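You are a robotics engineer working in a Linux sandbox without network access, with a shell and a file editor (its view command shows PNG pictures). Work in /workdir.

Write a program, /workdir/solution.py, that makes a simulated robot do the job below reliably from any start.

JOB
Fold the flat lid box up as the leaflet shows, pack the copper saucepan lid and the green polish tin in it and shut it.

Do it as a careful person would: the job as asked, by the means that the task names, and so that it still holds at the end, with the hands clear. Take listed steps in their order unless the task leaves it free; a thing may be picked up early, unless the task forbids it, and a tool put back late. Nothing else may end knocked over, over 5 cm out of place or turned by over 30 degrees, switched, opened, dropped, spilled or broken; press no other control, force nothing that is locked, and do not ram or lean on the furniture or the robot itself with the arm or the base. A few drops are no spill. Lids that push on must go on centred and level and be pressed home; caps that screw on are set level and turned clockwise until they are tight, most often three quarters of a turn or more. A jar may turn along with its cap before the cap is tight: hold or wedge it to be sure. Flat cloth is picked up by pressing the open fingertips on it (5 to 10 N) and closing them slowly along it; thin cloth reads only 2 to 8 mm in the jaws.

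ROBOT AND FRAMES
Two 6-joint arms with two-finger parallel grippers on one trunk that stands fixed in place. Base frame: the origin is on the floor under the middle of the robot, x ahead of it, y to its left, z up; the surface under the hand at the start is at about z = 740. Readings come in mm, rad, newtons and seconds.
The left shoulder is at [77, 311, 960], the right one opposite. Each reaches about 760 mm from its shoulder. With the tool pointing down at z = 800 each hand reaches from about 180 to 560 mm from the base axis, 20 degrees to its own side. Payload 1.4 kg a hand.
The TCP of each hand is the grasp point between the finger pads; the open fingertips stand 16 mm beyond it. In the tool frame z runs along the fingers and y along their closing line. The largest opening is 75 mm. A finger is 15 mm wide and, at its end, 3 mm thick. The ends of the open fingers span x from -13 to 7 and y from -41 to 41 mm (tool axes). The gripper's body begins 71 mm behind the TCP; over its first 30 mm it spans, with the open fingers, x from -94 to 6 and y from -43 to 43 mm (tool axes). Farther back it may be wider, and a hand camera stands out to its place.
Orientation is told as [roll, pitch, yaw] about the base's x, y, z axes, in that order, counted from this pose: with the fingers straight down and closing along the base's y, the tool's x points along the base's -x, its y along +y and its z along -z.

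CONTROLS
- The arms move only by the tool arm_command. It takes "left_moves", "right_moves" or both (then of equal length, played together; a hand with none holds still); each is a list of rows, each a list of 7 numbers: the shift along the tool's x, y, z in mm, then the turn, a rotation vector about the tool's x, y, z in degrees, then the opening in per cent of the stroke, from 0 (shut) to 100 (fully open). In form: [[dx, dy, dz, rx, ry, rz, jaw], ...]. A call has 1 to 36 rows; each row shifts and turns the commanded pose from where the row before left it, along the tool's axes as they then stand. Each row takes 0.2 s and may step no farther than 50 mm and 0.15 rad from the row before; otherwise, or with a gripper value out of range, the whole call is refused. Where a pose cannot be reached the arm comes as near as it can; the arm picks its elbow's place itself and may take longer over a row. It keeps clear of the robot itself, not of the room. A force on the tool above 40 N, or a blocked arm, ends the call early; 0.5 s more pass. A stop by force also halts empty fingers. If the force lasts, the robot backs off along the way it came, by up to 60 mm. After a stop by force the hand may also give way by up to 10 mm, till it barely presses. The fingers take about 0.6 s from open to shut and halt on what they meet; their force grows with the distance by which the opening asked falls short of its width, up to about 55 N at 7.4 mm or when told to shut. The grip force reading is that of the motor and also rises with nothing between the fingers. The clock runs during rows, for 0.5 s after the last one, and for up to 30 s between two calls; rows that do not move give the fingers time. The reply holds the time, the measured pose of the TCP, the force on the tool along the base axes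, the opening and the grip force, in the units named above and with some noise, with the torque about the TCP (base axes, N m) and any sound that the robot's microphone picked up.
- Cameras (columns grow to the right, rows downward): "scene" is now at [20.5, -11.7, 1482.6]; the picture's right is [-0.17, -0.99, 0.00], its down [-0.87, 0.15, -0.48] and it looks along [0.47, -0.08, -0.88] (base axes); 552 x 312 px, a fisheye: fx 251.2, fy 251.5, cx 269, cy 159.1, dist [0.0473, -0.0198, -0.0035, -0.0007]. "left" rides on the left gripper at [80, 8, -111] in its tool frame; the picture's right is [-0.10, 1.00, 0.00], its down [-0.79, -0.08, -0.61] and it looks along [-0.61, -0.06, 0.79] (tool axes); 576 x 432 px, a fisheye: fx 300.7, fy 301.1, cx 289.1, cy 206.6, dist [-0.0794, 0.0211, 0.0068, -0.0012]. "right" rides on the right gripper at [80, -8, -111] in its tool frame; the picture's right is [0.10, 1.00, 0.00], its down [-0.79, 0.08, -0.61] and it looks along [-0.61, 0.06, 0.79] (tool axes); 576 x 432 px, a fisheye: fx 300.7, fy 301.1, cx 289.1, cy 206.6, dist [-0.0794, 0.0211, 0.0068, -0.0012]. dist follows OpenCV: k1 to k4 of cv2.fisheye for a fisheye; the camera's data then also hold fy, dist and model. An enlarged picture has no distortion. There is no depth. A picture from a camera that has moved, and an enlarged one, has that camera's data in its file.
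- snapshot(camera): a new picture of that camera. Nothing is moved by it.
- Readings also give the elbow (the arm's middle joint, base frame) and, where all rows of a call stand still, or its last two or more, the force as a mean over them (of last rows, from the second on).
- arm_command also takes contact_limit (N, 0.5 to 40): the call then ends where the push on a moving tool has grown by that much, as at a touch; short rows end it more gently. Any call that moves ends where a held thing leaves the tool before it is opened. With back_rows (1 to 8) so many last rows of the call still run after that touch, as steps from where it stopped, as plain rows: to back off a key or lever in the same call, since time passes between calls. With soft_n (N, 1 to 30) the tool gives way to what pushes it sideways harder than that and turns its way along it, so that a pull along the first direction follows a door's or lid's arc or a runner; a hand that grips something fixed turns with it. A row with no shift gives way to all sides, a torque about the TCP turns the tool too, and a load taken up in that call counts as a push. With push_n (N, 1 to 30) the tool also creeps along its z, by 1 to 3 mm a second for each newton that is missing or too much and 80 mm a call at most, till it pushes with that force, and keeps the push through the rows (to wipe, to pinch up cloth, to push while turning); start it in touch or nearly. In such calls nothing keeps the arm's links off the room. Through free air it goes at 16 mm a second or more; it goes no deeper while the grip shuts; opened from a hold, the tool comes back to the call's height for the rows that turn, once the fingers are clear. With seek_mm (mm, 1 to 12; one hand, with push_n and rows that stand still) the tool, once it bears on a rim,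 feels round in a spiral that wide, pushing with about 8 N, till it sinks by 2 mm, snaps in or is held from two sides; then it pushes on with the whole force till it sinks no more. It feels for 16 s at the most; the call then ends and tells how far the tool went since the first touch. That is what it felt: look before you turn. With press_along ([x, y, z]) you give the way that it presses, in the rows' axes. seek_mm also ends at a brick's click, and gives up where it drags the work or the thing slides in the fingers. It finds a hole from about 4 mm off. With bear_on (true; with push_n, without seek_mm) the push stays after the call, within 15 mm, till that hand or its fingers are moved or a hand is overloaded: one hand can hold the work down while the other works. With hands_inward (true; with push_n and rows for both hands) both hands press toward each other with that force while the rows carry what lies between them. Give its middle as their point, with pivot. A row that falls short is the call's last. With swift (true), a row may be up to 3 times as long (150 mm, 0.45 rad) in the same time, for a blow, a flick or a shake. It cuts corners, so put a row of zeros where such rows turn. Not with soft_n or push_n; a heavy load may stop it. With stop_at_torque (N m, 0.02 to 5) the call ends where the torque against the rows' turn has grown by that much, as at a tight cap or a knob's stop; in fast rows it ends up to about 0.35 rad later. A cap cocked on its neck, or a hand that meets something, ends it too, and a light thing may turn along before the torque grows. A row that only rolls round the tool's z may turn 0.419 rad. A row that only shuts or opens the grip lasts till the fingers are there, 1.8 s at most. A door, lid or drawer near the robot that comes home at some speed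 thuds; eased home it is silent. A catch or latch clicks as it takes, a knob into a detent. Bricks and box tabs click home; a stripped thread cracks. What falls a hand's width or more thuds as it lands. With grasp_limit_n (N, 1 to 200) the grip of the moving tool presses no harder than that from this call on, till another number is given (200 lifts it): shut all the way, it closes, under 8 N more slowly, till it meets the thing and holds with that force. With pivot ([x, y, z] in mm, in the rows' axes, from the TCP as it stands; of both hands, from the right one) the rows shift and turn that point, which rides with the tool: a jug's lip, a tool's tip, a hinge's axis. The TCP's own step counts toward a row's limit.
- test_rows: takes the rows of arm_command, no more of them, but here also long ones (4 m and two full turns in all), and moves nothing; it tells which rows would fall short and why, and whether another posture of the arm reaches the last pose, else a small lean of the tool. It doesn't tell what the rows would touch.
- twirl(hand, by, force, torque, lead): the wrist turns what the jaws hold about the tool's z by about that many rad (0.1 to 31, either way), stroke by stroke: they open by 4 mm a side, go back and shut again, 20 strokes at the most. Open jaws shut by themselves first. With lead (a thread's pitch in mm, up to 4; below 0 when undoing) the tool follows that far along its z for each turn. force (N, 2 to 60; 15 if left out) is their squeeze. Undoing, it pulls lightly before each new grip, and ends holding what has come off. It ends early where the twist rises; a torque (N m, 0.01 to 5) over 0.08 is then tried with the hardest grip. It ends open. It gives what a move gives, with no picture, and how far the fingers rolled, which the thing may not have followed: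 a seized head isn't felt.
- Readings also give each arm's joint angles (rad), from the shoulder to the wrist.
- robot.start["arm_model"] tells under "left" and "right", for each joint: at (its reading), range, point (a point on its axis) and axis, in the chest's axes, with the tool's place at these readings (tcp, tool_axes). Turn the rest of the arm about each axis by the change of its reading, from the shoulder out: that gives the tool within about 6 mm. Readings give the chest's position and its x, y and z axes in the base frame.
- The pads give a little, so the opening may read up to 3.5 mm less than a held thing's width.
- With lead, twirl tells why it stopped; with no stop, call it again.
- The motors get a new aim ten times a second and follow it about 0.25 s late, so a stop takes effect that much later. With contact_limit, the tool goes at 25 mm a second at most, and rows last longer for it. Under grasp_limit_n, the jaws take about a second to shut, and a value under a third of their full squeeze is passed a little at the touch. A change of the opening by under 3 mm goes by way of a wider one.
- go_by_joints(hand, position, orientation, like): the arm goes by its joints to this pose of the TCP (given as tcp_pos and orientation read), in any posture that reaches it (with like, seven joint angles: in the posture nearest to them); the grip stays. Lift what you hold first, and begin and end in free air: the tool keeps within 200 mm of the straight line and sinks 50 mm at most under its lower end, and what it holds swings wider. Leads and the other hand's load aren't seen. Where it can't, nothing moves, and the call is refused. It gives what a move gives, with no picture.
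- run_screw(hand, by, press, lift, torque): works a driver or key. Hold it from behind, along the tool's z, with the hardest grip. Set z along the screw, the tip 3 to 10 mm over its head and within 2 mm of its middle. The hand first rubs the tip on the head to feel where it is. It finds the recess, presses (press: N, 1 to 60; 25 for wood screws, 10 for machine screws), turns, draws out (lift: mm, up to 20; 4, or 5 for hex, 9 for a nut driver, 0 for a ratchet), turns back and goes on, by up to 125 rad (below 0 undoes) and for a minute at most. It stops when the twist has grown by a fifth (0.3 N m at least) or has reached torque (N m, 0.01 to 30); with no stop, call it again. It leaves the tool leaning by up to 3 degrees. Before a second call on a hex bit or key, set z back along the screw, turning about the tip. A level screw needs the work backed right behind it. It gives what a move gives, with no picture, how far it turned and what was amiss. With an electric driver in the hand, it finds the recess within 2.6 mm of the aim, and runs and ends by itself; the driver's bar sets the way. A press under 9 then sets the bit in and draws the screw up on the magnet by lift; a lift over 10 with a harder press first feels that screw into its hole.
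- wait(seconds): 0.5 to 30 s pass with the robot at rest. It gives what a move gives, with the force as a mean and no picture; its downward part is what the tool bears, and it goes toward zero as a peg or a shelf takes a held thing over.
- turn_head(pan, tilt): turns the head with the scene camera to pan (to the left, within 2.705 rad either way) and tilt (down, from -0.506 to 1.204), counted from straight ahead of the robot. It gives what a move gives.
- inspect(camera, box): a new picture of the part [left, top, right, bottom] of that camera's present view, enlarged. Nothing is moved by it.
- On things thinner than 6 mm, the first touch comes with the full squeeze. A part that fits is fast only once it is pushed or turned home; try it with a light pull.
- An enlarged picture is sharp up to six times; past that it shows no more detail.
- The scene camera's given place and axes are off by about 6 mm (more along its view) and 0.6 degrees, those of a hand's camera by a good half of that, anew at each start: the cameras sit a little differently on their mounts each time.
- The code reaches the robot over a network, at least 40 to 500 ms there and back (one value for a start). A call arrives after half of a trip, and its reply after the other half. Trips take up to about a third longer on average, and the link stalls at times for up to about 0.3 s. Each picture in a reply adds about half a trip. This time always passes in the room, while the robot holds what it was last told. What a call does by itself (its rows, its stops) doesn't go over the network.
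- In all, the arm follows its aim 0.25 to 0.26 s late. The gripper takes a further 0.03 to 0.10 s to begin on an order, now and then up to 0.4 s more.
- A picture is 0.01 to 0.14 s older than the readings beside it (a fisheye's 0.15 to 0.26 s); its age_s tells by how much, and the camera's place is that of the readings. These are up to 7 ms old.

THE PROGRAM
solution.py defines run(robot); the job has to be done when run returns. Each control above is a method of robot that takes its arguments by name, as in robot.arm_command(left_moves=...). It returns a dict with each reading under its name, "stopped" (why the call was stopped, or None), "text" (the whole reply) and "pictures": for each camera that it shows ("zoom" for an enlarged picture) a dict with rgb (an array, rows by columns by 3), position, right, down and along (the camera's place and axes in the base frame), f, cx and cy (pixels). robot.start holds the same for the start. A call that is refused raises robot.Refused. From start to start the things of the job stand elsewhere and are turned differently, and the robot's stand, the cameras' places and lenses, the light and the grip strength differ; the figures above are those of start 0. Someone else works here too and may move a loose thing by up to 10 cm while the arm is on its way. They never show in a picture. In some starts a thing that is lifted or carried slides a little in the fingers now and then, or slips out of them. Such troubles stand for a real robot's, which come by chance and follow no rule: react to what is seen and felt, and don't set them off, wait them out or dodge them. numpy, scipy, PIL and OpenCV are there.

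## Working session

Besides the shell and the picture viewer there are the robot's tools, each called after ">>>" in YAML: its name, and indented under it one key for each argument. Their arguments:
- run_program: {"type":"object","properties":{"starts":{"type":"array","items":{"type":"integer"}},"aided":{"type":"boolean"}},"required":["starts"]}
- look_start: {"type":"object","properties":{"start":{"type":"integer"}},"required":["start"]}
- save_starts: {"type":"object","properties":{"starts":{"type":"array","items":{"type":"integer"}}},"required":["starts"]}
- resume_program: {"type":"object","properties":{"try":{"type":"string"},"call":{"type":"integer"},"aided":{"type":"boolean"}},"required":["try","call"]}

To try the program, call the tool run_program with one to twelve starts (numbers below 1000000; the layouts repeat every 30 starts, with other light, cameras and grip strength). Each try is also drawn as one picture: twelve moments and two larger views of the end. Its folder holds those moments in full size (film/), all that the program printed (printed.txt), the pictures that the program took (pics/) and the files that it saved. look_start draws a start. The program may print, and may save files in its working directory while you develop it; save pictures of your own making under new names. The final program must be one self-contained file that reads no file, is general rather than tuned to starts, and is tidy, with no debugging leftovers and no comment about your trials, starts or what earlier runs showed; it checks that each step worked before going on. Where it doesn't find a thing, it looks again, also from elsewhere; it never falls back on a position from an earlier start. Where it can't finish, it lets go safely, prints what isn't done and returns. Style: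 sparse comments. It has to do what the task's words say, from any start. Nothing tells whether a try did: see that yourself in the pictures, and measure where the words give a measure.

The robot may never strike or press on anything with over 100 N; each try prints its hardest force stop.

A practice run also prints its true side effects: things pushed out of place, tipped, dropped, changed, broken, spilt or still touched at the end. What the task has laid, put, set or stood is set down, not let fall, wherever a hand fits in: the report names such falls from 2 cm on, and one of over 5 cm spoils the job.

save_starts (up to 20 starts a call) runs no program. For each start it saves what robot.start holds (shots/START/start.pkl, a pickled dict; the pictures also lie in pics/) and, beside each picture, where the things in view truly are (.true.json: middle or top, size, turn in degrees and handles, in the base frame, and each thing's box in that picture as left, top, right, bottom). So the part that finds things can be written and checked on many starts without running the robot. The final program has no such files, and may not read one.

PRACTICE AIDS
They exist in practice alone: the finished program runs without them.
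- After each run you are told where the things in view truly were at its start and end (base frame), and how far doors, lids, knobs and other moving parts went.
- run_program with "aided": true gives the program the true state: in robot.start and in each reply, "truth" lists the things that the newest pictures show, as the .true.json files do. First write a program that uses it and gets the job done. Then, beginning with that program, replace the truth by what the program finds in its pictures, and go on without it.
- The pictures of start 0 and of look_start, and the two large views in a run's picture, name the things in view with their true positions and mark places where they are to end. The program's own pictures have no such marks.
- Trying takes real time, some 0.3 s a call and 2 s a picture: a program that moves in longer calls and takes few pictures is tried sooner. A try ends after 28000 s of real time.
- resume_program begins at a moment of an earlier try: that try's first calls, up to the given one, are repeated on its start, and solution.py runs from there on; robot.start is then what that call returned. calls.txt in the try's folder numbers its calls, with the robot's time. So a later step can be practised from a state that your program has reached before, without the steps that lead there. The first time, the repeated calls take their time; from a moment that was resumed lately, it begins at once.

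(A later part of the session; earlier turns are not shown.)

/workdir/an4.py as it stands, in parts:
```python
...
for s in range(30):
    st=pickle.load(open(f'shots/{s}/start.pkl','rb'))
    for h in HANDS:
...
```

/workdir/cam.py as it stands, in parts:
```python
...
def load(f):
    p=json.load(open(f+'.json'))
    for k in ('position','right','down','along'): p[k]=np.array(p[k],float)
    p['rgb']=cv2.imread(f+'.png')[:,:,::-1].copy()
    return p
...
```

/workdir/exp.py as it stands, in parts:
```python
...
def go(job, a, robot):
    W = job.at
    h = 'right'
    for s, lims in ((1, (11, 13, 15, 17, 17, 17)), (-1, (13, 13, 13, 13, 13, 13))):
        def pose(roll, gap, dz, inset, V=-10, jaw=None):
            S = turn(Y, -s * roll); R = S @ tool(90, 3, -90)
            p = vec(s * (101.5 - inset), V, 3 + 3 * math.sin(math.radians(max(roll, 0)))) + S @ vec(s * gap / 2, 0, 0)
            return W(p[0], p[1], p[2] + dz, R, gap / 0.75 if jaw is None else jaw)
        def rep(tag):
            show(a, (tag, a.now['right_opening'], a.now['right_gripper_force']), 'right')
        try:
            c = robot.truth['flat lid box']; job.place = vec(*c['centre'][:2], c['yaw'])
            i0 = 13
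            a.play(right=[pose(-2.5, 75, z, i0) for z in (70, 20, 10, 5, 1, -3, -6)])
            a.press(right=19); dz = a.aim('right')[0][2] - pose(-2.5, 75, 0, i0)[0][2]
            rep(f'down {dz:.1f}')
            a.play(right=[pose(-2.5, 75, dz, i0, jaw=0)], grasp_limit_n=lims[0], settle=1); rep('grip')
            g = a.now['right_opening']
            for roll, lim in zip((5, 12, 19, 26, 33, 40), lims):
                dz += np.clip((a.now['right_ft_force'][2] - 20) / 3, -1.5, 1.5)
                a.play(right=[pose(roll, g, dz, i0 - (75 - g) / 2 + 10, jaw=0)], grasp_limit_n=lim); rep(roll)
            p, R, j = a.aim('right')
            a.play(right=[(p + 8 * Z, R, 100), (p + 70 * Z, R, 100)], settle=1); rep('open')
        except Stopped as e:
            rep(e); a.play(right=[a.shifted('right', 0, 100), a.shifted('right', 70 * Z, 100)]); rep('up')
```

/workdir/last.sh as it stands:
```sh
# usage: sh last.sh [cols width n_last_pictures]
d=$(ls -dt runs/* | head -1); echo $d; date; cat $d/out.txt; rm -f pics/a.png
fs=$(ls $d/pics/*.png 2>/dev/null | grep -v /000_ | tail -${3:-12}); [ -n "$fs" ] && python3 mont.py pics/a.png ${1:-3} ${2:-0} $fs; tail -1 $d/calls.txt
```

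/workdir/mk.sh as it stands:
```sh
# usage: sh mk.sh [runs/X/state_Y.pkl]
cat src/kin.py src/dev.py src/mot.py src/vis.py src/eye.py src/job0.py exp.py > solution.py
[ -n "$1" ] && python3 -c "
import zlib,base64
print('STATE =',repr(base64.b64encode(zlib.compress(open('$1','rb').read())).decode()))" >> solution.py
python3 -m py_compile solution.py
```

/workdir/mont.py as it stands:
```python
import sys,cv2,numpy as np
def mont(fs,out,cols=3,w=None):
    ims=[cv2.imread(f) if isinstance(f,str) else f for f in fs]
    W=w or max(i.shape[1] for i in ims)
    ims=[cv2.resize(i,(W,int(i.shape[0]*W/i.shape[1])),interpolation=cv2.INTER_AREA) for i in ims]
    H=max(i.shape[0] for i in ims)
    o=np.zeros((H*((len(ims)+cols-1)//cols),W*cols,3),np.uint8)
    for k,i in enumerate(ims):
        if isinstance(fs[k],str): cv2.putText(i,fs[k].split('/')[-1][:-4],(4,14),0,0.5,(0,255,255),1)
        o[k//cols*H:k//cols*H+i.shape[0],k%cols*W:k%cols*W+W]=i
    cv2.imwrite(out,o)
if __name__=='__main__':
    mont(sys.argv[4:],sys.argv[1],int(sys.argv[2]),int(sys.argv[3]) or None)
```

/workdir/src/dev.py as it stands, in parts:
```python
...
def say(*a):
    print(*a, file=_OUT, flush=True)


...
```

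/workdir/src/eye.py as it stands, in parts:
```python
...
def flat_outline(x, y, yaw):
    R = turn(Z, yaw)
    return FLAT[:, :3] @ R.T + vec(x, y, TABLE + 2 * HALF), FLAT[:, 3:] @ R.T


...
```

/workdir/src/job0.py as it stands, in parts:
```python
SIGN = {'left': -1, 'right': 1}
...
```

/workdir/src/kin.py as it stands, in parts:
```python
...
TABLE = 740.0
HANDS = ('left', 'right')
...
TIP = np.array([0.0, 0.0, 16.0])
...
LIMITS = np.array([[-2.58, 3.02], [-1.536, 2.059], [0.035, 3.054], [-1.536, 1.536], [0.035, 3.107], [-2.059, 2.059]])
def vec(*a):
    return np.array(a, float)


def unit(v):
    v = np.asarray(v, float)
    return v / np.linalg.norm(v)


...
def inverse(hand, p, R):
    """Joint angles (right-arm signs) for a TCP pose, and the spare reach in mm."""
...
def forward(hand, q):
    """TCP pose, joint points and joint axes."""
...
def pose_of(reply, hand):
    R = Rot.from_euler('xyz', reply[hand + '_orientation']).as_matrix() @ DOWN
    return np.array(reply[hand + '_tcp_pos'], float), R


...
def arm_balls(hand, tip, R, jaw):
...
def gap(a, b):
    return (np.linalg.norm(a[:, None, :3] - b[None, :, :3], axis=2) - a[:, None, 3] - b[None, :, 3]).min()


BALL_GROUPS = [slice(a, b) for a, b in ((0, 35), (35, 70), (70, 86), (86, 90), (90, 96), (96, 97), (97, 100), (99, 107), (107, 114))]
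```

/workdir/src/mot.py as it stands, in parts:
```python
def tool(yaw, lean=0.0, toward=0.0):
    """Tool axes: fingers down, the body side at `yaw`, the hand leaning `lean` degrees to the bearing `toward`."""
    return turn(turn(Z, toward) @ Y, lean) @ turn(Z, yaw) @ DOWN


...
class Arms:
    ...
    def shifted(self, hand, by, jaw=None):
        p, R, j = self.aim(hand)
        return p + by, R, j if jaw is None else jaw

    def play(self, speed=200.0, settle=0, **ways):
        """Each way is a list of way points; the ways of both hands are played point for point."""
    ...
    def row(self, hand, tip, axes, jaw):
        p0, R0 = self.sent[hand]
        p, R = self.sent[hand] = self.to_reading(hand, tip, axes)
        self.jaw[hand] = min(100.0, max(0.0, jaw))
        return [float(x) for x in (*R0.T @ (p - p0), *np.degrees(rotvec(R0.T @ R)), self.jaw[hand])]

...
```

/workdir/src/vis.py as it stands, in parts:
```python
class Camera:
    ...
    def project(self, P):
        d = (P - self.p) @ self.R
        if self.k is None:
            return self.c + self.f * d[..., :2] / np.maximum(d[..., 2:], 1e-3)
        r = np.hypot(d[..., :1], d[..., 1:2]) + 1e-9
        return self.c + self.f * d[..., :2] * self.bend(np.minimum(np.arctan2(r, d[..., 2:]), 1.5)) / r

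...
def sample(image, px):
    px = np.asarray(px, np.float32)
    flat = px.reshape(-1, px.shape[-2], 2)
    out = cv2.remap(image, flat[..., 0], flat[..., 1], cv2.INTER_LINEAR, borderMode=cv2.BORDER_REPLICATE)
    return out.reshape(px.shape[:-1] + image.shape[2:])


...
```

```bash
cd /workdir && sh last.sh
```

```text
runs/024_start1
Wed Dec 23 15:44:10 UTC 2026
36 ('down -14.0', 74.6, 0.0) r at [125.5 -12.2 0.4] o75 err [-0 -2 13] F [3 5 19]  | 333,-13,0 y-8 t0 
37 ('grip', 67.7, 7.1) r at [121.9 -11.8 0.3] o68 err [-1 -2 13] F [-1 -0 21]  | 336,-14,0 y-8 t0 
38 (5, 67.0, 13.2) r at [119.2 -9.3 5.9] o67 err [5 -0 13] F [3 2 22]  | 335,-14,0 y-8 t0 S+=12
39 (12, 66.3, 9.6) r at [118.8 -9.9 10.2] o66 err [6 -1 13] F [2 3 22]  | 335,-14,0 y-8 t0 S+=20
40 (19, 49.2, 0.0) r at [111 -13.2 12.1] o49 err [3 -1 10] F [-5 -2 15]  | 339,-14,0 y-7 t0 S+=7
41 (26, 33.3, 0.1) r at [103.3 -12.3 12.2] o33 err [1 -1 7] F [-3 3 10]  | 343,-15,0 y-7 t0 S+=7
42 (33, 17.8, 0.0) r at [97.7 -12.7 11.1] o18 err [2 -0 4] F [-0 4 3]  | 347,-16,0 y-6 t0 S+=7
43 (40, 0.0, 0.0) r at [91.3 -11.4 8.6] o0 err [-1 1 -1] F [1 2 0]  | 348,-16,0 y-6 t0 S+=7
44 ('open', 74.9, 0.2) r at [99.1 -14.8 80.7] o75 err [-1 -3 1] F [1 -1 -3]  | 341,-14,0 y-7 t0 S+=7
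45 (Stopped("right hand out of reach, approached as far as the arm can: row 6 (row 6: the arm would meet the robot's body; short by 12.0 mm and 0.035 rad)"), 74.9, 0.0) r at [-113.4 -10.9 68.9] o75 err [0 0 0] F [2 4 -2]  | 341,-14,0 y-7 t0 S+=7
46 ('up', 74.9, 0.0) r at [-112.7 -11.9 138.4] o75 err [1 -1 -1] F [1 1 -3]  | 341,-14,0 y-7 t0 S+=7
== MARK end call 46 time 88.7 | 341,-14,0 y-7 t0 S+=7
real time 28.84564518928528 calls 46
46 88.7 s arm_command
```

```bash
cd /workdir && python3 - <<'E'
s=open('exp.py').read()
s=s.replace("((1, (11, 13, 15, 17, 17, 17)), (-1, (13, 13, 13, 13, 13, 13)))","((1, (11, 13, 13, 13, 13, 13, 13, 13, 13, 13, 13, 13, 13)),)")
s=s.replace("zip((5, 12, 19, 26, 33, 40), lims)","zip((5, 12, 12, 12, 14, 16, 18, 21, 24, 28, 32, 36, 40), lims)")
s=s.replace("grasp_limit_n=lim); rep(roll)","grasp_limit_n=lim); rep(roll)\n                if a.now['right_opening'] < 48: say(a.now['text'][-300:]); break")
open('exp.py','w').write(s)
E
sh mk.sh runs/012_start1/state_cal.pkl
```

```text
(no output)
```

>>> resume_program:
  try: "012_start1"
  call: 32
  aided: true

```text
start 1: the program ran to its end; ended at 89 s after 15 calls; force stops 0; side effects: none; picture: runs/025_start1/film.png
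truly, at the start (base frame, mm): flat lid box middle [333.0, -13.0, 741.0], turned -8.0 degrees; copper saucepan lid middle [421.0, 488.0, 755.0], turned -132.0 degrees; flat lid box inside top [333.0, -11.0, 743.0], turned -8.0 degrees; green polish tin middle [524.0, -278.0, 749.0], turned 120.0 degrees; flat lid box front wall middle [317.0, -126.0, 741.0], turned to -0.0 degrees (shut 90.0, open 0.0); flat lid box wall top middle [313.0, -157.0, 741.0], turned to -0.0 degrees (shut 90.0, open 0.0); flat lid box inner wall middle [309.0, -187.0, 741.0], turned to -0.0 degrees (shut 90.0, open 0.0); flat lid box left front ear middle [190.0, -107.0, 741.0], turned to -0.0 degrees (shut 90.0, open 0.0); flat lid box right front ear middle [445.0, -142.0, 741.0], turned to -0.0 degrees (shut 90.0, open 0.0); flat lid box left side middle [205.0, 5.0, 741.0], turned to 0.0 degrees (shut 90.0, open 0.0); flat lid box right side middle [461.0, -31.0, 741.0], turned to 0.0 degrees (shut 90.0, open 0.0); flat lid box back wall middle [349.0, 100.0, 741.0], turned to -0.0 degrees (shut 90.0, open 0.0); flat lid box left back ear middle [221.0, 116.0, 741.0], turned to 0.0 degrees (shut 90.0, open 0.0); flat lid box right back ear middle [476.0, 81.0, 741.0], turned to 0.0 degrees (shut 90.0, open 0.0); flat lid box lid flap middle [378.0, 312.0, 741.0], turned to 0.0 degrees (shut 90.0, open 0.0); flat lid box lid middle [364.0, 208.0, 741.0], turned to 0.0 degrees (shut 90.0, open 0.0)
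truly, at the end (base frame, mm): flat lid box middle [338.0, -14.0, 741.0], turned -7.0 degrees; copper saucepan lid middle [421.0, 488.0, 755.0], turned -132.0 degrees; flat lid box inside top [338.0, -12.0, 743.0], turned -7.0 degrees; green polish tin middle [524.0, -278.0, 749.0], turned 120.0 degrees; flat lid box right side middle [466.0, -30.0, 746.0], turned to 9.7 degrees (shut 90.0, open 0.0); flat lid box right front ear middle [451.0, -142.0, 746.0], turned to 0.0 degrees (shut 90.0, open 0.0); flat lid box right back ear middle [480.0, 81.0, 746.0], turned to 0.0 degrees (shut 90.0, open 0.0); flat lid box front wall middle [323.0, -127.0, 742.0], turned to 0.0 degrees (shut 90.0, open 0.0); flat lid box wall top middle [319.0, -158.0, 742.0], turned to 0.0 degrees (shut 90.0, open 0.0); flat lid box back wall middle [353.0, 100.0, 742.0], turned to 0.0 degrees (shut 90.0, open 0.0); flat lid box inner wall middle [315.0, -188.0, 742.0], turned to 0.0 degrees (shut 90.0, open 0.0); flat lid box left side middle [210.0, 3.0, 742.0], turned to 0.0 degrees (shut 90.0, open 0.0); leaflet middle [689.0, 19.0, 873.0], turned -81.0 degrees; flat lid box right lid wing middle [485.0, 196.0, 742.0], turned to 0.0 degrees (shut 90.0, open 0.0); flat lid box left front ear middle [195.0, -109.0, 742.0], turned to 0.0 degrees (shut 90.0, open 0.0); flat lid box lid middle [367.0, 208.0, 742.0], turned to -0.0 degrees (shut 90.0, open 0.0)
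truly, parts that move: flat lid box front wall turns from 90 (shut) to 0 (open) degrees: -0 at the start, -0 to 0.1 on the way, 0 at the end; flat lid box wall top turns from 90 (shut) to 0 (open) degrees: -0 at the start, -0 to -0 on the way, 0 at the end; flat lid box inner wall turns from 90 (shut) to 0 (open) degrees: -0 at the start, -0 to -0 on the way, 0 at the end; flat lid box left front ear turns from 90 (shut) to 0 (open) degrees: -0 at the start, -0 to -0 on the way, 0 at the end; flat lid box right front ear turns from 90 (shut) to 0 (open) degrees: -0 at the start, -0 to -0 on the way, 0 at the end; flat lid box left side turns from 90 (shut) to 0 (open) degrees: 0 at the start, 0 to 0 on the way, 0 at the end; flat lid box right side turns from 90 (shut) to 0 (open) degrees: 0 at the start, 0 to 28.3 on the way, 9.7 at the end; flat lid box back wall turns from 90 (shut) to 0 (open) degrees: -0 at the start, -0 to 0.1 on the way, 0 at the end
```

```bash
cd /workdir && sh last.sh
```

```text
runs/025_start1
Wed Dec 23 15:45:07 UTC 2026
36 ('down -14.0', 74.6, 0.0) r at [125.5 -12.2 0.4] o75 err [-0 -2 13] F [3 5 19]  | 333,-13,0 y-8 t0 
37 ('grip', 67.7, 7.1) r at [121.9 -11.8 0.3] o68 err [-1 -2 13] F [-1 -0 21]  | 336,-14,0 y-8 t0 
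38 (5, 67.0, 13.2) r at [119.3 -9.3 5.8] o67 err [6 -0 13] F [3 1 22]  | 335,-14,0 y-8 t0 S+=11
39 (12, 66.3, 9.4) r at [118.9 -10 10.2] o66 err [6 -1 13] F [1 3 22]  | 335,-14,0 y-8 t0 S+=21
40 (12, 66.3, 9.4) r at [119 -10 10.3] o66 err [6 -1 12] F [-1 -2 19]  | 335,-14,0 y-8 t0 S+=21
41 (12, 66.3, 8.7) r at [119 -10 10.4] o66 err [6 -1 13] F [-2 -1 20]  | 335,-14,0 y-8 t0 S+=21
42 (14, 66.0, 8.7) r at [118.3 -10 11.6] o66 err [5 -1 13] F [-1 1 19]  | 335,-14,0 y-8 t0 S+=23
43 (16, 64.7, 9.2) r at [118.6 -10.8 13.1] o65 err [6 -2 13] F [1 2 19]  | 335,-14,0 y-8 t0 S+=26
44 (18, 64.7, 7.7) r at [117.7 -11.3 13.9] o65 err [6 -2 13] F [-1 2 20]  | 336,-14,0 y-8 t0 S+=28
45 (21, 52.8, 0.0) r at [117.5 -12 13.8] o53 err [6 -2 11] F [-3 1 16]  | 335,-13,0 y-8 t0 S+=10
46 (24, 33.3, 0.0) r at [108.5 -13.3 11.7] o33 err [3 -1 8] F [-1 3 12]  | 340,-14,0 y-7 t0 S+=10
ht_joint angles: [0.78, 0.824, 0.0, 1.635, 0.36, 1.897, -0.733]
right_elbow: [212.0, -150.0, 1139.1]
right joints allow a turn about the tool's z of: [2.793, -1.222]
chest position: [-0.4, 0.1, 959.9]
chest axes: [[1.0, 0.0, 0.0003], [0.0, 1.0, 0.0], [-0.0003, 0.0, 1.0]]
head pan, tilt: [0.101, 1.1]
47 ('open', 74.6, 0.0) r at [109.2 -13.4 71.1] o75 err [1 -2 -2] F [-0 -1 -2]  | 338,-14,0 y-7 t0 S+=10
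== MARK end call 47 time 88.6 | 338,-14,0 y-7 t0 S+=10
real time 27.465977430343628 calls 47
47 88.6 s arm_command
```

```bash
cd /workdir
cat > ortho.py <<'E'
import sys,pickle
for f in ('kin','mot','vis','eye'): exec(open(f'src/{f}.py').read())
ims=[]
for s in map(int,sys.argv[1:]):
    st=pickle.load(open(f'shots/{s}/start.pkl','rb')); cam=Camera(st['pictures']['scene'])
    gx,gy=np.meshgrid(np.arange(900,100,-3.5),np.arange(750,-650,-3.5),indexing='ij')
    im=sample(cam.rgb,cam.project(np.stack([gx,gy,0*gx+TABLE],-1))).copy()
    for p in flat_outline(390,-20,-5)[0]: im[int((900-p[0])/3.5),int((750-p[1])/3.5)]=(255,0,0)
    cv2.putText(im,str(s),(5,20),0,0.7,(255,255,0),2); ims.append(im)
cv2.imwrite('pics/b.png',np.vstack([np.hstack(ims[i:i+4]) for i in range(0,len(ims),4)])[...,::-1])
E
python3 ortho.py 1 13 6 14 22 21 5 7 9 19 24 28 3 12 23 18 2 15 16 27
```

```text
(no output)
```

View /workdir/pics/b.png

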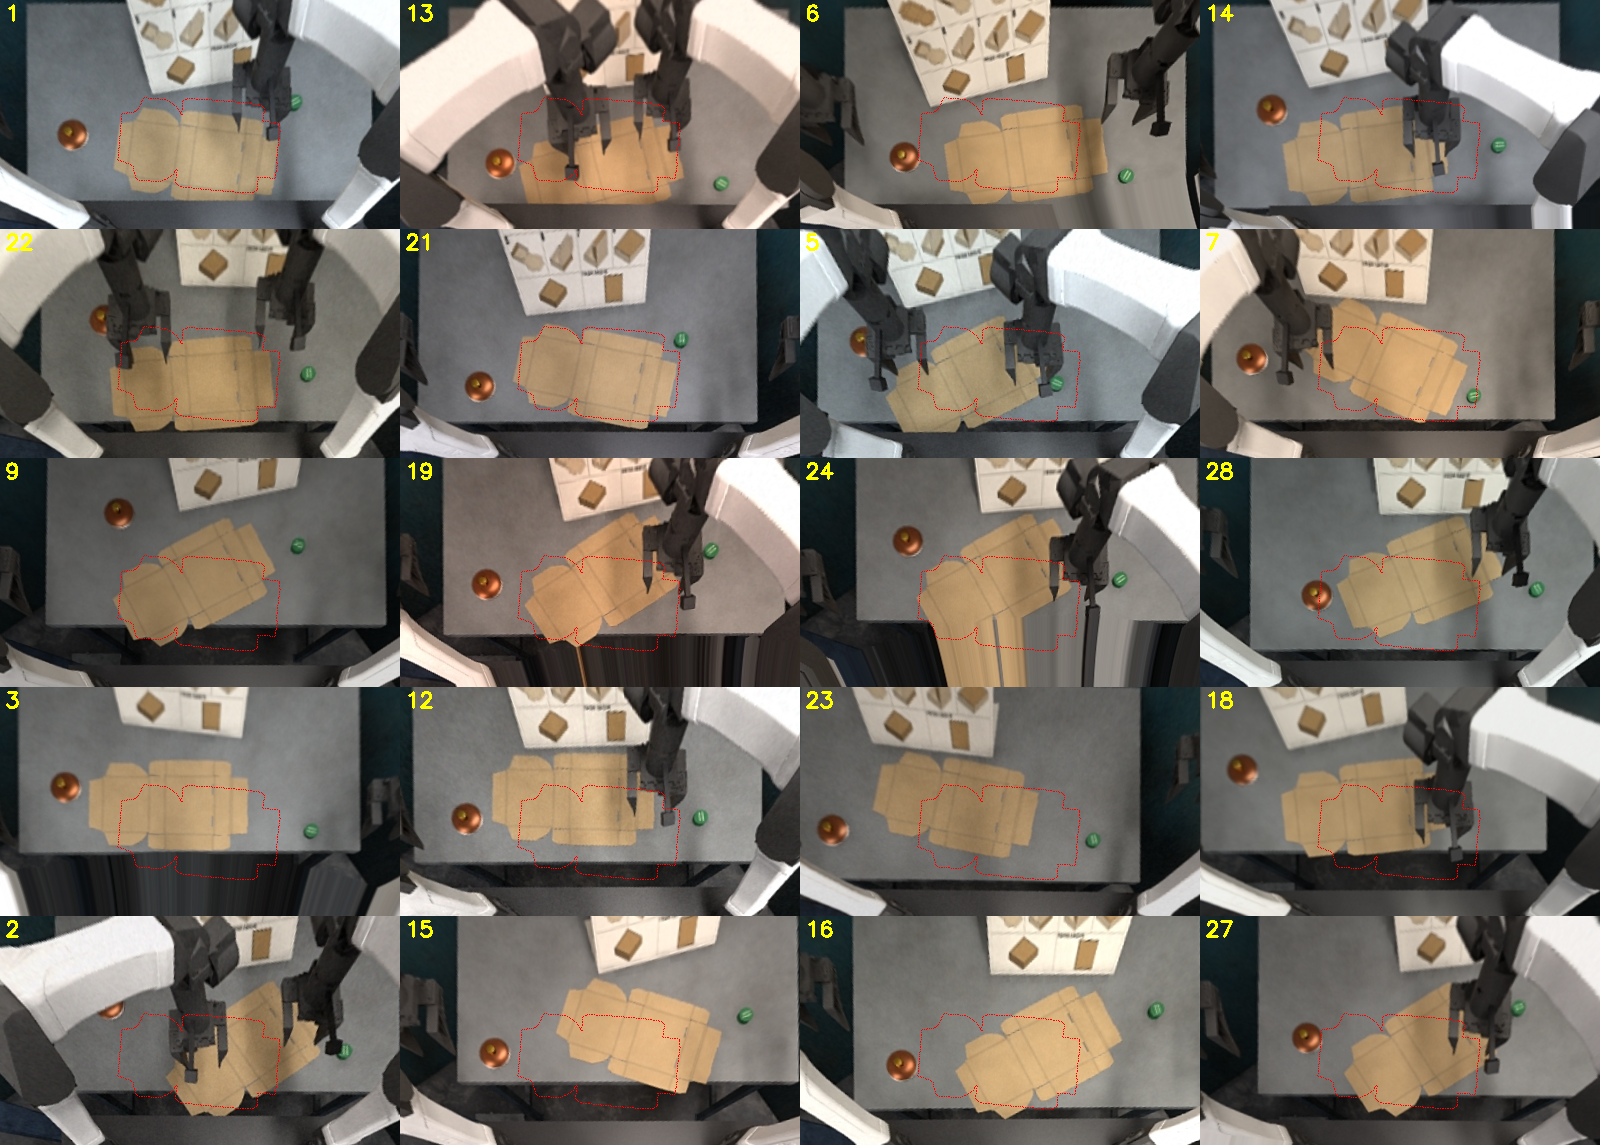

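```bash
cd /workdir && cp exp.py exp_pinch.py && cat > exp.py <<'E'


def go(job, a, robot):
    rng = np.random.default_rng(0); keep = dict(a.sent); data = []
    def rand(h, lo, hi):
        while True:
            p = rng.uniform(lo, hi); R = tool(SIGN[h] * rng.uniform(-60, 130), rng.uniform(0, 50), rng.uniform(-180, 180))
            q, sp = inverse(h, p - R @ TIP, R)
            if sp > 25 and np.minimum(q - LIMITS[:, 0], LIMITS[:, 1] - q).min() > 0.15: return p, R
    for i in range(420):
        a.sent = dict(keep)
        if i % 3:
            while True:
                (pl, Rl), (pr, Rr) = rand('left', (270, -30, 745), (500, 30, 880)), rand('right', (270, -30, 745), (500, 30, 880))
                if gap(arm_balls('left', pl, Rl, 0), arm_balls('right', pr, Rr, 0)) < 10 and min(arm_balls(h, p, R, 0)[:100, 0].min() for h, p, R in (('left', pl, Rl), ('right', pr, Rr))) > 230: break
            j = rng.choice([0, 100], 2)
            ways = {'left': [(pl + Y * d, Rl, j[0]) for d in np.linspace(175, 0, 36)], 'right': [(pr - Y * d, Rr, j[1]) for d in np.linspace(175, 0, 36)]}
        else:
            h = HANDS[i % 2]
            p, R = rand(h, (130, -150, 745), (160, 150, 880))
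            ways = {h: [(p + X * d, R, 100) for d in np.linspace(245, 0, 36)]}
        try:
            r = robot.test_rows(**{h + '_moves': [a.row(h, *w) for w in way] for h, way in ways.items()})
            data.append((ways, r['text']))
            if i < 3: say(r['text'][:700], list(r))
        except robot.Refused as e:
            say(e)
    a.sent = keep
    pickle.dump(data, open('guard.pkl', 'wb'))
E
sh mk.sh runs/012_start1/state_cal.pkl
```

```text
(no output)
```

>>> resume_program:
  try: "012_start1"
  call: 32

```text
start 1: the program ran to its end; ended at 206 s after 420 calls; force stops 0; side effects: none; picture: runs/026_start1/film.png
truly, at the start (base frame, mm): flat lid box middle [333.0, -13.0, 741.0], turned -8.0 degrees; copper saucepan lid middle [421.0, 488.0, 755.0], turned -132.0 degrees; flat lid box inside top [333.0, -11.0, 743.0], turned -8.0 degrees; green polish tin middle [524.0, -278.0, 749.0], turned 120.0 degrees; flat lid box front wall middle [317.0, -126.0, 741.0], turned to -0.0 degrees (shut 90.0, open 0.0); flat lid box wall top middle [313.0, -157.0, 741.0], turned to -0.0 degrees (shut 90.0, open 0.0); flat lid box inner wall middle [309.0, -187.0, 741.0], turned to -0.0 degrees (shut 90.0, open 0.0); flat lid box left front ear middle [190.0, -107.0, 741.0], turned to -0.0 degrees (shut 90.0, open 0.0); flat lid box right front ear middle [445.0, -142.0, 741.0], turned to -0.0 degrees (shut 90.0, open 0.0); flat lid box left side middle [205.0, 5.0, 741.0], turned to 0.0 degrees (shut 90.0, open 0.0); flat lid box right side middle [461.0, -31.0, 741.0], turned to 0.0 degrees (shut 90.0, open 0.0); flat lid box back wall middle [349.0, 100.0, 741.0], turned to -0.0 degrees (shut 90.0, open 0.0); flat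 lid box left back ear middle [221.0, 116.0, 741.0], turned to 0.0 degrees (shut 90.0, open 0.0); flat lid box right back ear middle [476.0, 81.0, 741.0], turned to 0.0 degrees (shut 90.0, open 0.0); flat lid box lid flap middle [378.0, 312.0, 741.0], turned to 0.0 degrees (shut 90.0, open 0.0); flat lid box lid middle [364.0, 208.0, 741.0], turned to 0.0 degrees (shut 90.0, open 0.0)
truly, at the end (base frame, mm): flat lid box middle [333.0, -13.0, 741.0], turned -8.0 degrees; copper saucepan lid middle [421.0, 488.0, 755.0], turned -132.0 degrees; flat lid box inside top [333.0, -11.0, 743.0], turned -8.0 degrees; green polish tin middle [524.0, -278.0, 749.0], turned 120.0 degrees; flat lid box lid flap middle [378.0, 312.0, 741.0], turned to 0.0 degrees (shut 90.0, open 0.0); flat lid box left lid wing middle [247.0, 228.0, 741.0], turned to 0.0 degrees (shut 90.0, open 0.0); flat lid box lid middle [364.0, 208.0, 741.0], turned to 0.0 degrees (shut 90.0, open 0.0); flat lid box inner wall middle [309.0, -187.0, 741.0], turned to -0.0 degrees (shut 90.0, open 0.0); flat lid box wall top middle [313.0, -157.0, 741.0], turned to -0.0 degrees (shut 90.0, open 0.0); flat lid box right lid wing middle [481.0, 195.0, 741.0], turned to 0.0 degrees (shut 90.0, open 0.0); flat lid box front wall middle [317.0, -126.0, 741.0], turned to -0.0 degrees (shut 90.0, open 0.0); flat lid box left back ear middle [221.0, 116.0, 741.0], turned to 0.0 degrees (shut 90.0, open 0.0); flat lid box right front ear middle [445.0, -142.0, 741.0], turned to -0.0 degrees (shut 90.0, open 0.0); flat lid box back wall middle [349.0, 100.0, 741.0], turned to -0.0 degrees (shut 90.0, open 0.0); flat lid box left front ear middle [190.0, -107.0, 741.0], turned to -0.0 degrees (shut 90.0, open 0.0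)
truly, parts that move: flat lid box front wall turns from 90 (shut) to 0 (open) degrees: -0 at the start, -0 to -0 on the way, -0 at the end; flat lid box wall top turns from 90 (shut) to 0 (open) degrees: -0 at the start, -0 to -0 on the way, -0 at the end; flat lid box inner wall turns from 90 (shut) to 0 (open) degrees: -0 at the start, -0 to -0 on the way, -0 at the end; flat lid box left front ear turns from 90 (shut) to 0 (open) degrees: -0 at the start, -0 to -0 on the way, -0 at the end; flat lid box right front ear turns from 90 (shut) to 0 (open) degrees: -0 at the start, -0 to -0 on the way, -0 at the end; flat lid box left side turns from 90 (shut) to 0 (open) degrees: 0 at the start, 0 to 0 on the way, 0 at the end; flat lid box right side turns from 90 (shut) to 0 (open) degrees: 0 at the start, 0 to 0 on the way, 0 at the end; flat lid box back wall turns from 90 (shut) to 0 (open) degrees: -0 at the start, -0 to -0 on the way, -0 at the end
```

```bash
cd /workdir && sh last.sh | cut -c1-900 | head -30
```

```text
runs/026_start1
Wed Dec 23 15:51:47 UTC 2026
left hand would fall short: row 17, 18, 19, 20, 21, 22, 23, 24, 25, 26, 27, 28, 29, 30, 31, 32, 33, 34, 35, 36 (row 17: the arm would meet the robot's body; short by 4.0 mm and 0.0 rad; no clear posture reaches the last pose from here) ['stopped', 'text', 'left hand would fall short', 'pictures']
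left hand would fall short: row 16 (row 16: the arm would meet the other arm; short by 5.0 mm and 0.0 rad; another posture of the arm reaches the last pose) ['stopped', 'text', 'left hand would fall short', 'pictures']
every row is in reach ['stopped', 'text', 'every row is in reach', 'pictures']
== MARK end call 452 time 51.1 | 333,-13,0 y-8 t0 
real time 177.87156462669373 calls 452
452 205.7 s test_rows
```

```bash
cd /workdir && cat > t.py <<'E'
exec(open('src/kin.py').read())
import pickle,re
np.set_printoptions(precision=0,suppress=True,linewidth=200)
D=pickle.load(open('runs/026_start1/guard.pkl','rb'))
A=[];B=[];ok=[]
for ways,t in D:
    m=re.findall(r'\(row (\d+): ([^;]*);',t)
    if not m:
        if len(ways)==2: ok.append(gap(*[arm_balls(h,*ways[h][-1]) for h in HANDS]))
        continue
    k,why=min((int(a),b) for a,b in m)
    if k<2: continue
    P={h:((w[k-1][0]+w[k-2][0])/2,)+w[k-1][1:] for h,w in ways.items()}
    if 'other arm' in why and len(P)==2: A.append(P)
    if 'body' in why and len(P)==1: B.append(P)
print(len(A),len(B),np.percentile(ok,[0,25,50,100]))
g=[];part=[]
names=['f','f','rail','body','stalk','cam','wrist','fore','upper']
def nm(i): return next(n for n,s in zip(names,BALL_GROUPS) if s.start<=i<s.stop)
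import collections
C=collections.defaultdict(list)
for P in A:
    a,b=[arm_balls(h,*P[h][:2],100) for h in HANDS]
    d=np.linalg.norm(a[:,None,:3]-b[None,:,:3],axis=2)-a[:,None,3]-b[None,:,3]; i,j=np.unravel_index(d.argmin(),d.shape)
    C[tuple(sorted((nm(i),nm(j))))].append(d.min())
for k,v in C.items(): print(k,len(v),np.percentile(v,[0,25,50,75,100]))
C=collections.defaultdict(list)
for P in B:
    (h,w),=P.items(); a=arm_balls(h,*w)[:105]
    d=np.hypot(np.maximum(a[:,0]-145,0),np.maximum(a[:,2]-893,0))-a[:,3]; i=d.argmin()
    C[nm(i)].append((d.min(),a[i,0]-a[i,3],a[i,2]))
for k,v in C.items(): v=np.array(v); print(k,len(v),np.percentile(v[:,0],[0,25,50,75,100])); print(v[np.argsort(v[:,2])][::max(1,len(v)//8),1:].T)
E
python3 t.py
```

```text
69 101 [-85. -53. -32.   6.]
('f', 'rail') 19 [-18. -10.  25.  33.  49.]
('body', 'cam') 2 [-11.   2.  15.  29.  42.]
('body', 'f') 6 [-21. -16.   5.  33.  51.]
('rail', 'rail') 9 [-16. -13.  -2.  19.  32.]
('cam', 'cam') 2 [-17. -11.  -5.   0.   6.]
('cam', 'f') 4 [ 4. 14. 20. 28. 43.]
('body', 'rail') 6 [12. 34. 41. 53. 58.]
('cam', 'rail') 1 [2. 2. 2. 2. 2.]
('wrist', 'wrist') 2 [31. 36. 41. 46. 51.]
('f', 'f') 15 [-20. -12.   2.  16.  45.]
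('body', 'body') 1 [48. 48. 48. 48. 48.]
('body', 'wrist') 1 [35. 35. 35. 35. 35.]
('stalk', 'wrist') 1 [29. 29. 29. 29. 29.]
wrist 9 [-29. -25.  -0.   0.  15.]
[[117. 116. 120. 139. 138. 136.  97.  83.  98.]
 [884. 892. 892. 913. 914. 916. 929. 938. 944.]]
cam 37 [-20. -15.  -6.   4.  12.]
[[157. 155. 141.  57. 125. 112. 142.  76.  90. 110.]
 [842. 862. 874. 884. 890. 898. 904. 906. 918. 925.]]
f 52 [-12.  -4.   8.  13.  23.]
[[161. 157. 159. 153. 137. 121. 137. 153. 151.]
 [794. 837. 857. 887. 890. 892. 893. 894. 898.]]
rail 1 [1. 1. 1. 1. 1.]
[[143.]
 [902.]]
body 2 [-24. -15.  -5.   4.  13.]
[[117. 142.]
 [900. 927.]]
```

```bash
cd /workdir && cat > t2.py <<'E'
exec(open('src/kin.py').read())
import pickle,re
D=pickle.load(open('runs/026_start1/guard.pkl','rb'))
n=0
for ways,t in D:
    if len(ways)==2 and n<26:
        n+=1
        g=[round(gap(*[arm_balls(h,*ways[h][k][:2],100) for h in HANDS])) for k in (0,7,14,21,28,35)]
        t=re.sub(r'(row \d+)(, \d+)*, (\d+)',r'\1..\3',t); t=re.sub(r'; (no clear|another)[^)]*|hand would fall short|the arm would meet','',t)
        print(g,t[:150].replace('\n',' '))
E
python3 t2.py
```

```text
[176, 107, 40, -13, -37, -44] left : row 16 (row 16:  the other arm; short by 5.0 mm and 0.0 rad)
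[131, 69, 8, -39, -82, -73] every row is in reach
[210, 142, 78, 18, -38, -12] right : row 20 (row 20:  the other arm; short by 5.0 mm and 0.0 rad)
[199, 130, 60, -4, -28, -64] every row is in reach
[264, 195, 126, 57, -10, -28] every row is in reach
[269, 207, 147, 86, 38, -3] every row is in reach
[253, 187, 124, 62, 0, -20] left : row 36 (row 36:  the other arm; short by 4.0 mm and 0.0 rad)
[227, 162, 101, 56, -1, -39] left : row 25 (row 25:  the other arm; short by 5.0 mm and 0.0 rad)
[162, 94, 29, -26, -61, -70] every row is in reach
[248, 183, 122, 72, 12, -23] every row is in reach
[256, 187, 119, 54, -11, -33] every row is in reach
[173, 103, 35, -27, -8, -24] every row is in reach
[214, 145, 76, 8, -22, -61] right : row 22 (row 22:  the other arm; short by 5.0 mm and 0.0 rad)
[230, 161, 93, 24, -10, -22] every row is in reach
[175, 106, 37, -22, -50, -58] every row is in reach
[180, 112, 42, -13, -24, -18] every row is in reach
[242, 172, 103, 34, -21, -14] every row is in reach
[206, 138, 70, 7, -19, -25] every row is in reach
[283, 214, 145, 79, 19, -28] left : row 35 (row 35:  the other arm; short by 5.0 mm and 0.0 rad)
[214, 146, 80, 21, -8, -46] right : row 19 (row 19:  the other arm; short by 5.0 mm and 0.0 rad)
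[176, 110, 53, 19, -15, -48] every row is in reach
[149, 81, 15, -24, -33, -79] every row is in reach
[158, 89, 21, -21, -69, -76] every row is in reach
[203, 133, 64, -5, -22, -39] left : row 24 (row 24:  the other arm; short by 5.0 mm and 0.0 rad)
[214, 146, 81, 20, -24, -27] every row is in reach
[155, 95, 43, -17, -58, -69] every row is in reach
```

```bash
cd /workdir && cat > exp.py <<'E'


def go(job, a, robot):
    rng = np.random.default_rng(0); data = []
    def rand(h, lo, hi):
        while True:
            p = rng.uniform(lo, hi); R = tool(SIGN[h] * rng.uniform(-50, 120), rng.uniform(0, 40), rng.uniform(-180, 180))
            q, sp = inverse(h, p - R @ TIP, R)
            if sp > 25 and np.minimum(q - LIMITS[:, 0], LIMITS[:, 1] - q).min() > 0.15 and arm_balls(h, p, R, 0)[:100, 0].min() > 220: return p, R
    for k in range(12):
        pr, Rr = rand('right', (330, -40, 830), (400, 0, 850)); jl, jr = 100 * (k % 2), 100 * (k // 2 % 2)
        a.play(right=[(pr, Rr, jr)], left=[a.shifted('left', 0, jl)], settle=1)
        if k < 4: robot.snapshot(camera='scene')
        keep = dict(a.sent); p, R = pose_of(a.now, 'right'); pr, Rr = p + R @ TIP, R
        for i in range(28):
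            while True:
                pl, Rl = rand('left', pr - vec(130, 40, 100), pr + vec(130, 60, 110))
                if gap(arm_balls('left', pl, Rl, jl), arm_balls('right', pr, Rr, jr)) < -10: break
            rows, way = [], []
            for d in np.linspace(280, 0, 36):
                rows.append(a.row('left', pl + Y * d, Rl, jl)); p, R = a.sent['left']; way.append((p + R @ TIP, R, jl))
            data.append(({'left': way, 'right': [(pr, Rr, jr)] * 36}, robot.test_rows(left_moves=rows)['text']))
            a.sent = dict(keep)
    pickle.dump(data, open('guard.pkl', 'wb'))
E
sh mk.sh runs/012_start1/state_cal.pkl
```

```text
(no output)
```

>>> resume_program:
  try: "012_start1"
  call: 32

```text
start 1: the program ran to its end; ended at 211 s after 352 calls; force stops 0; side effects: none; picture: runs/027_start1/film.png
truly, at the start (base frame, mm): flat lid box middle [333.0, -13.0, 741.0], turned -8.0 degrees; copper saucepan lid middle [421.0, 488.0, 755.0], turned -132.0 degrees; flat lid box inside top [333.0, -11.0, 743.0], turned -8.0 degrees; green polish tin middle [524.0, -278.0, 749.0], turned 120.0 degrees; flat lid box front wall middle [317.0, -126.0, 741.0], turned to -0.0 degrees (shut 90.0, open 0.0); flat lid box wall top middle [313.0, -157.0, 741.0], turned to -0.0 degrees (shut 90.0, open 0.0); flat lid box inner wall middle [309.0, -187.0, 741.0], turned to -0.0 degrees (shut 90.0, open 0.0); flat lid box left front ear middle [190.0, -107.0, 741.0], turned to -0.0 degrees (shut 90.0, open 0.0); flat lid box right front ear middle [445.0, -142.0, 741.0], turned to -0.0 degrees (shut 90.0, open 0.0); flat lid box left side middle [205.0, 5.0, 741.0], turned to 0.0 degrees (shut 90.0, open 0.0); flat lid box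 right side middle [461.0, -31.0, 741.0], turned to 0.0 degrees (shut 90.0, open 0.0); flat lid box back wall middle [349.0, 100.0, 741.0], turned to -0.0 degrees (shut 90.0, open 0.0); flat lid box left back ear middle [221.0, 116.0, 741.0], turned to 0.0 degrees (shut 90.0, open 0.0); flat lid box right back ear middle [476.0, 81.0, 741.0], turned to 0.0 degrees (shut 90.0, open 0.0); flat lid box lid flap middle [378.0, 312.0, 741.0], turned to 0.0 degrees (shut 90.0, open 0.0); flat lid box lid middle [364.0, 208.0, 741.0], turned to 0.0 degrees (shut 90.0, open 0.0)
truly, at the end (base frame, mm): flat lid box middle [333.0, -13.0, 741.0], turned -8.0 degrees; copper saucepan lid middle [421.0, 488.0, 755.0], turned -132.0 degrees; flat lid box inside top [333.0, -11.0, 743.0], turned -8.0 degrees; green polish tin middle [524.0, -278.0, 749.0], turned 120.0 degrees; flat lid box front wall middle [317.0, -126.0, 741.0], turned to -0.0 degrees (shut 90.0, open 0.0); flat lid box wall top middle [313.0, -157.0, 741.0], turned to -0.0 degrees (shut 90.0, open 0.0); flat lid box left side middle [205.0, 5.0, 741.0], turned to 0.0 degrees (shut 90.0, open 0.0); flat lid box right side middle [461.0, -31.0, 741.0], turned to 0.0 degrees (shut 90.0, open 0.0); flat lid box back wall middle [349.0, 100.0, 741.0], turned to -0.0 degrees (shut 90.0, open 0.0); flat lid box inner wall middle [309.0, -187.0, 741.0], turned to -0.0 degrees (shut 90.0, open 0.0); flat lid box left front ear middle [190.0, -107.0, 741.0], turned to -0.0 degrees (shut 90.0, open 0.0); flat lid box right front ear middle [445.0, -142.0, 741.0], turned to -0.0 degrees (shut 90.0, open 0.0); flat lid box left back ear middle [221.0, 116.0, 741.0], turned to 0.0 degrees (shut 90.0, open 0.0); flat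 lid box right back ear middle [476.0, 81.0, 741.0], turned to 0.0 degrees (shut 90.0, open 0.0); flat lid box lid middle [364.0, 208.0, 741.0], turned to 0.0 degrees (shut 90.0, open 0.0); flat lid box lid flap middle [378.0, 312.0, 741.0], turned to 0.0 degrees (shut 90.0, open 0.0)
truly, parts that move: flat lid box front wall turns from 90 (shut) to 0 (open) degrees: -0 at the start, -0 to -0 on the way, -0 at the end; flat lid box wall top turns from 90 (shut) to 0 (open) degrees: -0 at the start, -0 to -0 on the way, -0 at the end; flat lid box inner wall turns from 90 (shut) to 0 (open) degrees: -0 at the start, -0 to -0 on the way, -0 at the end; flat lid box left front ear turns from 90 (shut) to 0 (open) degrees: -0 at the start, -0 to -0 on the way, -0 at the end; flat lid box right front ear turns from 90 (shut) to 0 (open) degrees: -0 at the start, -0 to -0 on the way, -0 at the end; flat lid box left side turns from 90 (shut) to 0 (open) degrees: 0 at the start, 0 to 0 on the way, 0 at the end; flat lid box right side turns from 90 (shut) to 0 (open) degrees: 0 at the start, 0 to 0 on the way, 0 at the end; flat lid box back wall turns from 90 (shut) to 0 (open) degrees: -0 at the start, -0 to -0 on the way, -0 at the end
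```

```bash
cd /workdir && sh last.sh | cut -c1-300 | head -10; sed -i 's/026_start1/027_start1/; s/\*P\[h\]\[:2\],100/*P[h]/' t.py; sed -i 's/np.percentile(ok,\[0,25,50,100\])/np.array(ok)/' t.py; python3 t.py
```

```text
runs/027_start1
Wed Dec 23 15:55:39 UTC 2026
== MARK end call 384 time 201.3 | 333,-13,0 y-8 t0 
real time 179.5316390991211 calls 384
384 211.2 s test_rows
315 0 [ -8. -13.  -8. -17. -14. -12. -13. -11. -12. -13. -18. -18.  -7. -13.]
('cam', 'rail') 11 [-28. -15.   5.  32.  52.]
('f', 'rail') 75 [-20.  -8.   8.  31.  61.]
('body', 'body') 3 [28. 35. 42. 46. 50.]
('cam', 'wrist') 4 [-5. 15. 23. 28. 37.]
('body', 'cam') 21 [-43. -13.  -6.   8.  38.]
('rail', 'rail') 56 [-18.  -1.  18.  28.  50.]
('cam', 'cam') 4 [-21.  -6.  10.  28.  45.]
('rail', 'stalk') 4 [-4.  6. 18. 28. 37.]
('body', 'rail') 53 [-15.  12.  27.  44.  65.]
('cam', 'f') 7 [-19.  -9.   1.   7.  11.]
('wrist', 'wrist') 7 [30. 34. 42. 46. 49.]
('body', 'f') 21 [-24. -17.  12.  27.  64.]
('body', 'wrist') 4 [ 5. 14. 29. 42. 44.]
('rail', 'wrist') 14 [ 1. 23. 30. 44. 75.]
('f', 'f') 20 [-18. -15.   0.  13.  40.]
('f', 'wrist') 1 [52. 52. 52. 52. 52.]
('cam', 'fore') 1 [40. 40. 40. 40. 40.]
('f', 'stalk') 6 [-11.  -8.  -5.   3.   6.]
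('body', 'stalk') 1 [6. 6. 6. 6. 6.]
('fore', 'wrist') 2 [49. 51. 52. 54. 56.]
```

```bash
cd /workdir && cat > t3.py <<'E'
exec(open('t.py').read().split("g=[];part")[0])
from scipy.optimize import least_squares
S=[]
for P in A:
    S.append({h:(arm_balls(h,*P[h]),P[h][0]-P[h][1]@TIP,P[h][1],P[h][2]) for h in HANDS})
base=np.array([gap(s['left'][0],s['right'][0]) for s in S])
for jl in (0,100):
  for jr in (0,100): print(jl,jr,np.percentile([b for b,s in zip(base,S) if s['left'][3]==jl and s['right'][3]==jr],[0,25,50,75,100]))
BL=np.array([s['left'][0] for s in S]);BR=np.array([s['right'][0] for s in S])
PL,RL,PR,RR=[np.array([s[h][i] for s in S]) for h in HANDS for i in (1,2)]
def gp(a,b): return (np.linalg.norm(a[:,:,None,:3]-b[:,None,:,:3],axis=3)-a[:,:,None,3]-b[:,None,:,3]).min((1,2))
def res(x):
    e=x[1:].reshape(-1,4)
    W=[np.concatenate([np.einsum('nij,kj->nki',R,e[:,:3])+p[:,None],np.broadcast_to(e[:,3:],(len(S),len(e),1))],2) for p,R in ((PL,RL),(PR,RR))]
    return np.minimum.reduce([base,gp(W[0],BR),gp(W[1],BL),gp(*W)])-x[0]
rng=np.random.default_rng(0); best=None
for t in range(14):
    e=np.c_[rng.uniform((-110,-80,-170),(30,80,-70),(4,3)),np.full(4,20)]
    f=least_squares(res,np.r_[-10,e.ravel()],loss='soft_l1',f_scale=5,max_nfev=25)
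    if best is None or f.cost<best.cost: best=f; print(f.cost,np.std(f.fun),f.x[0],f.x[1:].reshape(-1,4).round().tolist())
E
python3 t3.py; python3 mont.py pics/a.png 2 0 $(ls runs/027_start1/pics/*scene.png | tail -4)
```

```text
315 0 [ -8. -13.  -8. -17. -14. -12. -13. -11. -12. -13. -18. -18.  -7. -13.]
0 0 [-17.  14.  28.  39.  60.]
0 100 [-24.  -3.  18.  35.  65.]
100 0 [-28. -11.   3.  19.  58.]
100 100 [-43.  -6.   9.  30.  75.]
8549.560598534194 11.523732290412823 -12.880109446481306 [[-29.0, -65.0, -148.0, 29.0], [-146.0, 13.0, -108.0, 15.0], [-57.0, 145.0, -106.0, 12.0], [23.0, 50.0, -138.0, 22.0]]
7255.359429623947 10.12197928883831 -14.871241773779987 [[3.0, -104.0, -107.0, 17.0], [-91.0, 77.0, -153.0, 25.0], [-120.0, -55.0, -180.0, 24.0], [-145.0, 17.0, -108.0, 16.0]]
7138.893602404877 9.914897852155665 -15.151018179484778 [[-94.0, 73.0, -106.0, 16.0], [-87.0, 82.0, -185.0, 31.0], [-128.0, -46.0, -158.0, 23.0], [3.0, -101.0, -143.0, 18.0]]
```

View /workdir/pics/a.png

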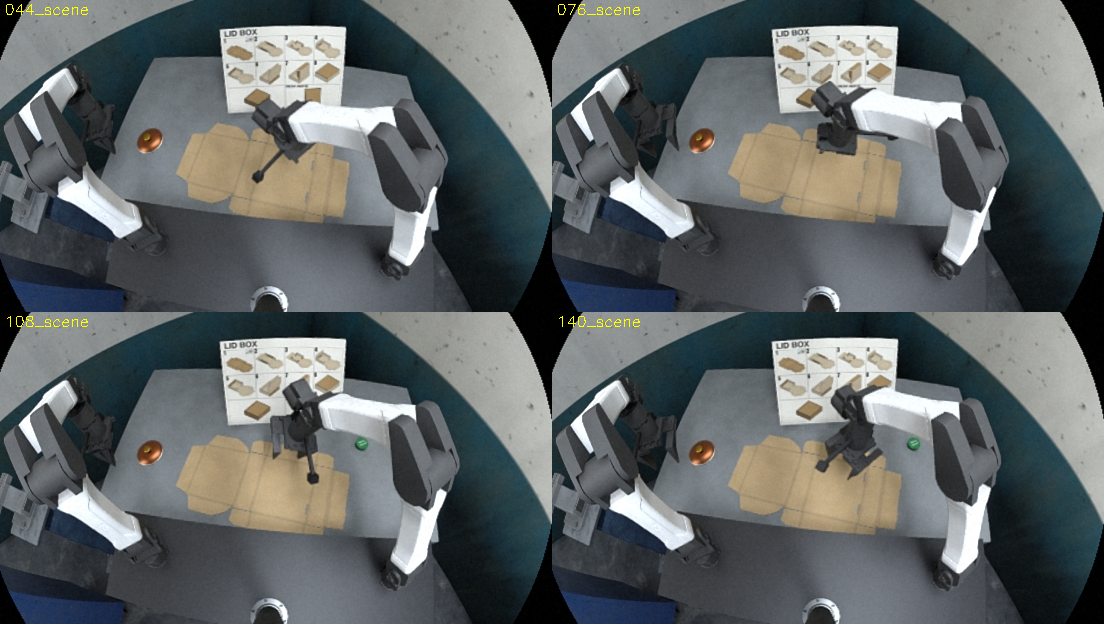

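```bash
cd /workdir && python3 - <<'E'
exec(open('t3.py').read().split("def res(x)")[0])
F={}
for h in HANDS:
    P=[];R=[]
    for s in S:
        _,_,pts,ax=forward(h,inverse(h,s[h][1],s[h][2])[0]); P.append(pts[4]); R.append(np.column_stack([ax[4],ax[3],unit(pts[4]-pts[3])]))
    F[h]=np.array(P),np.array(R),np.array([s[h][3] for s in S])
keep=np.r_[0:97,99:114]; BL=BL[:,keep];BR=BR[:,keep]; base=np.array([gap(a,b) for a,b in zip(BL,BR)])
def put(e,p,R): return np.concatenate([np.einsum('nij,kj->nki',R,e[:,:3])+p[:,None],np.broadcast_to(e[:,3:],(len(S),len(e),1))],2)
def res(x):
    e=x[1:].reshape(-1,4)
    W=[np.concatenate([put(e[:2],*F[h][:2]),put(e[2:3],p+R[:,:,1]*(F[h][2]*.375)[:,None],R),put(e[3:4],p-R[:,:,1]*(F[h][2]*.375)[:,None],R)],1) for h,p,R in (('left',PL,RL),('right',PR,RR))]
    return np.minimum.reduce([base,gp(W[0],BR),gp(W[1],BL),gp(*W)])-x[0]
rng=np.random.default_rng(0); best=None
for t in range(8):
    e=np.array([[-55,0,0,36],[-45,0,-50,36],[-44,-70,-80,10],[-44,70,-80,10]])+rng.normal(0,1,(4,4))*[15,8,10,2]
    f=least_squares(res,np.r_[-10,e.ravel()],loss='soft_l1',f_scale=5,max_nfev=25)
    if best is None or f.cost<best.cost: best=f; print(f.cost,np.percentile(f.fun,[0,5,50,95,100]),f.x[0],f.x[1:].reshape(-1,4).round().tolist())
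E
```

```text
315 0 [ -8. -13.  -8. -17. -14. -12. -13. -11. -12. -13. -18. -18.  -7. -13.]
0 0 [-17.  14.  28.  39.  60.]
0 100 [-24.  -3.  18.  35.  65.]
100 0 [-28. -11.   3.  19.  58.]
100 100 [-43.  -6.   9.  30.  75.]
4816.395084641338 [-32. -11.   0.  12.  22.] -11.151223589931782 [[-68.0, -2.0, 6.0, 40.0], [-15.0, -2.0, -40.0, 48.0], [-52.0, -91.0, -88.0, 4.0], [-60.0, 95.0, -89.0, -4.0]]
4783.459884119838 [-32. -12.   0.  13.  20.] -11.257708524106452 [[-66.0, -1.0, 5.0, 42.0], [-11.0, -1.0, -42.0, 50.0], [-71.0, -68.0, -130.0, 2.0], [-36.0, 94.0, -89.0, -12.0]]
4609.535978774385 [-31. -12.  -0.  12.  23.] -11.653848907587001 [[-66.0, 0.0, 4.0, 42.0], [-6.0, 0.0, -56.0, 52.0], [-15.0, -80.0, -119.0, 8.0], [-89.0, 76.0, -80.0, -10.0]]
```

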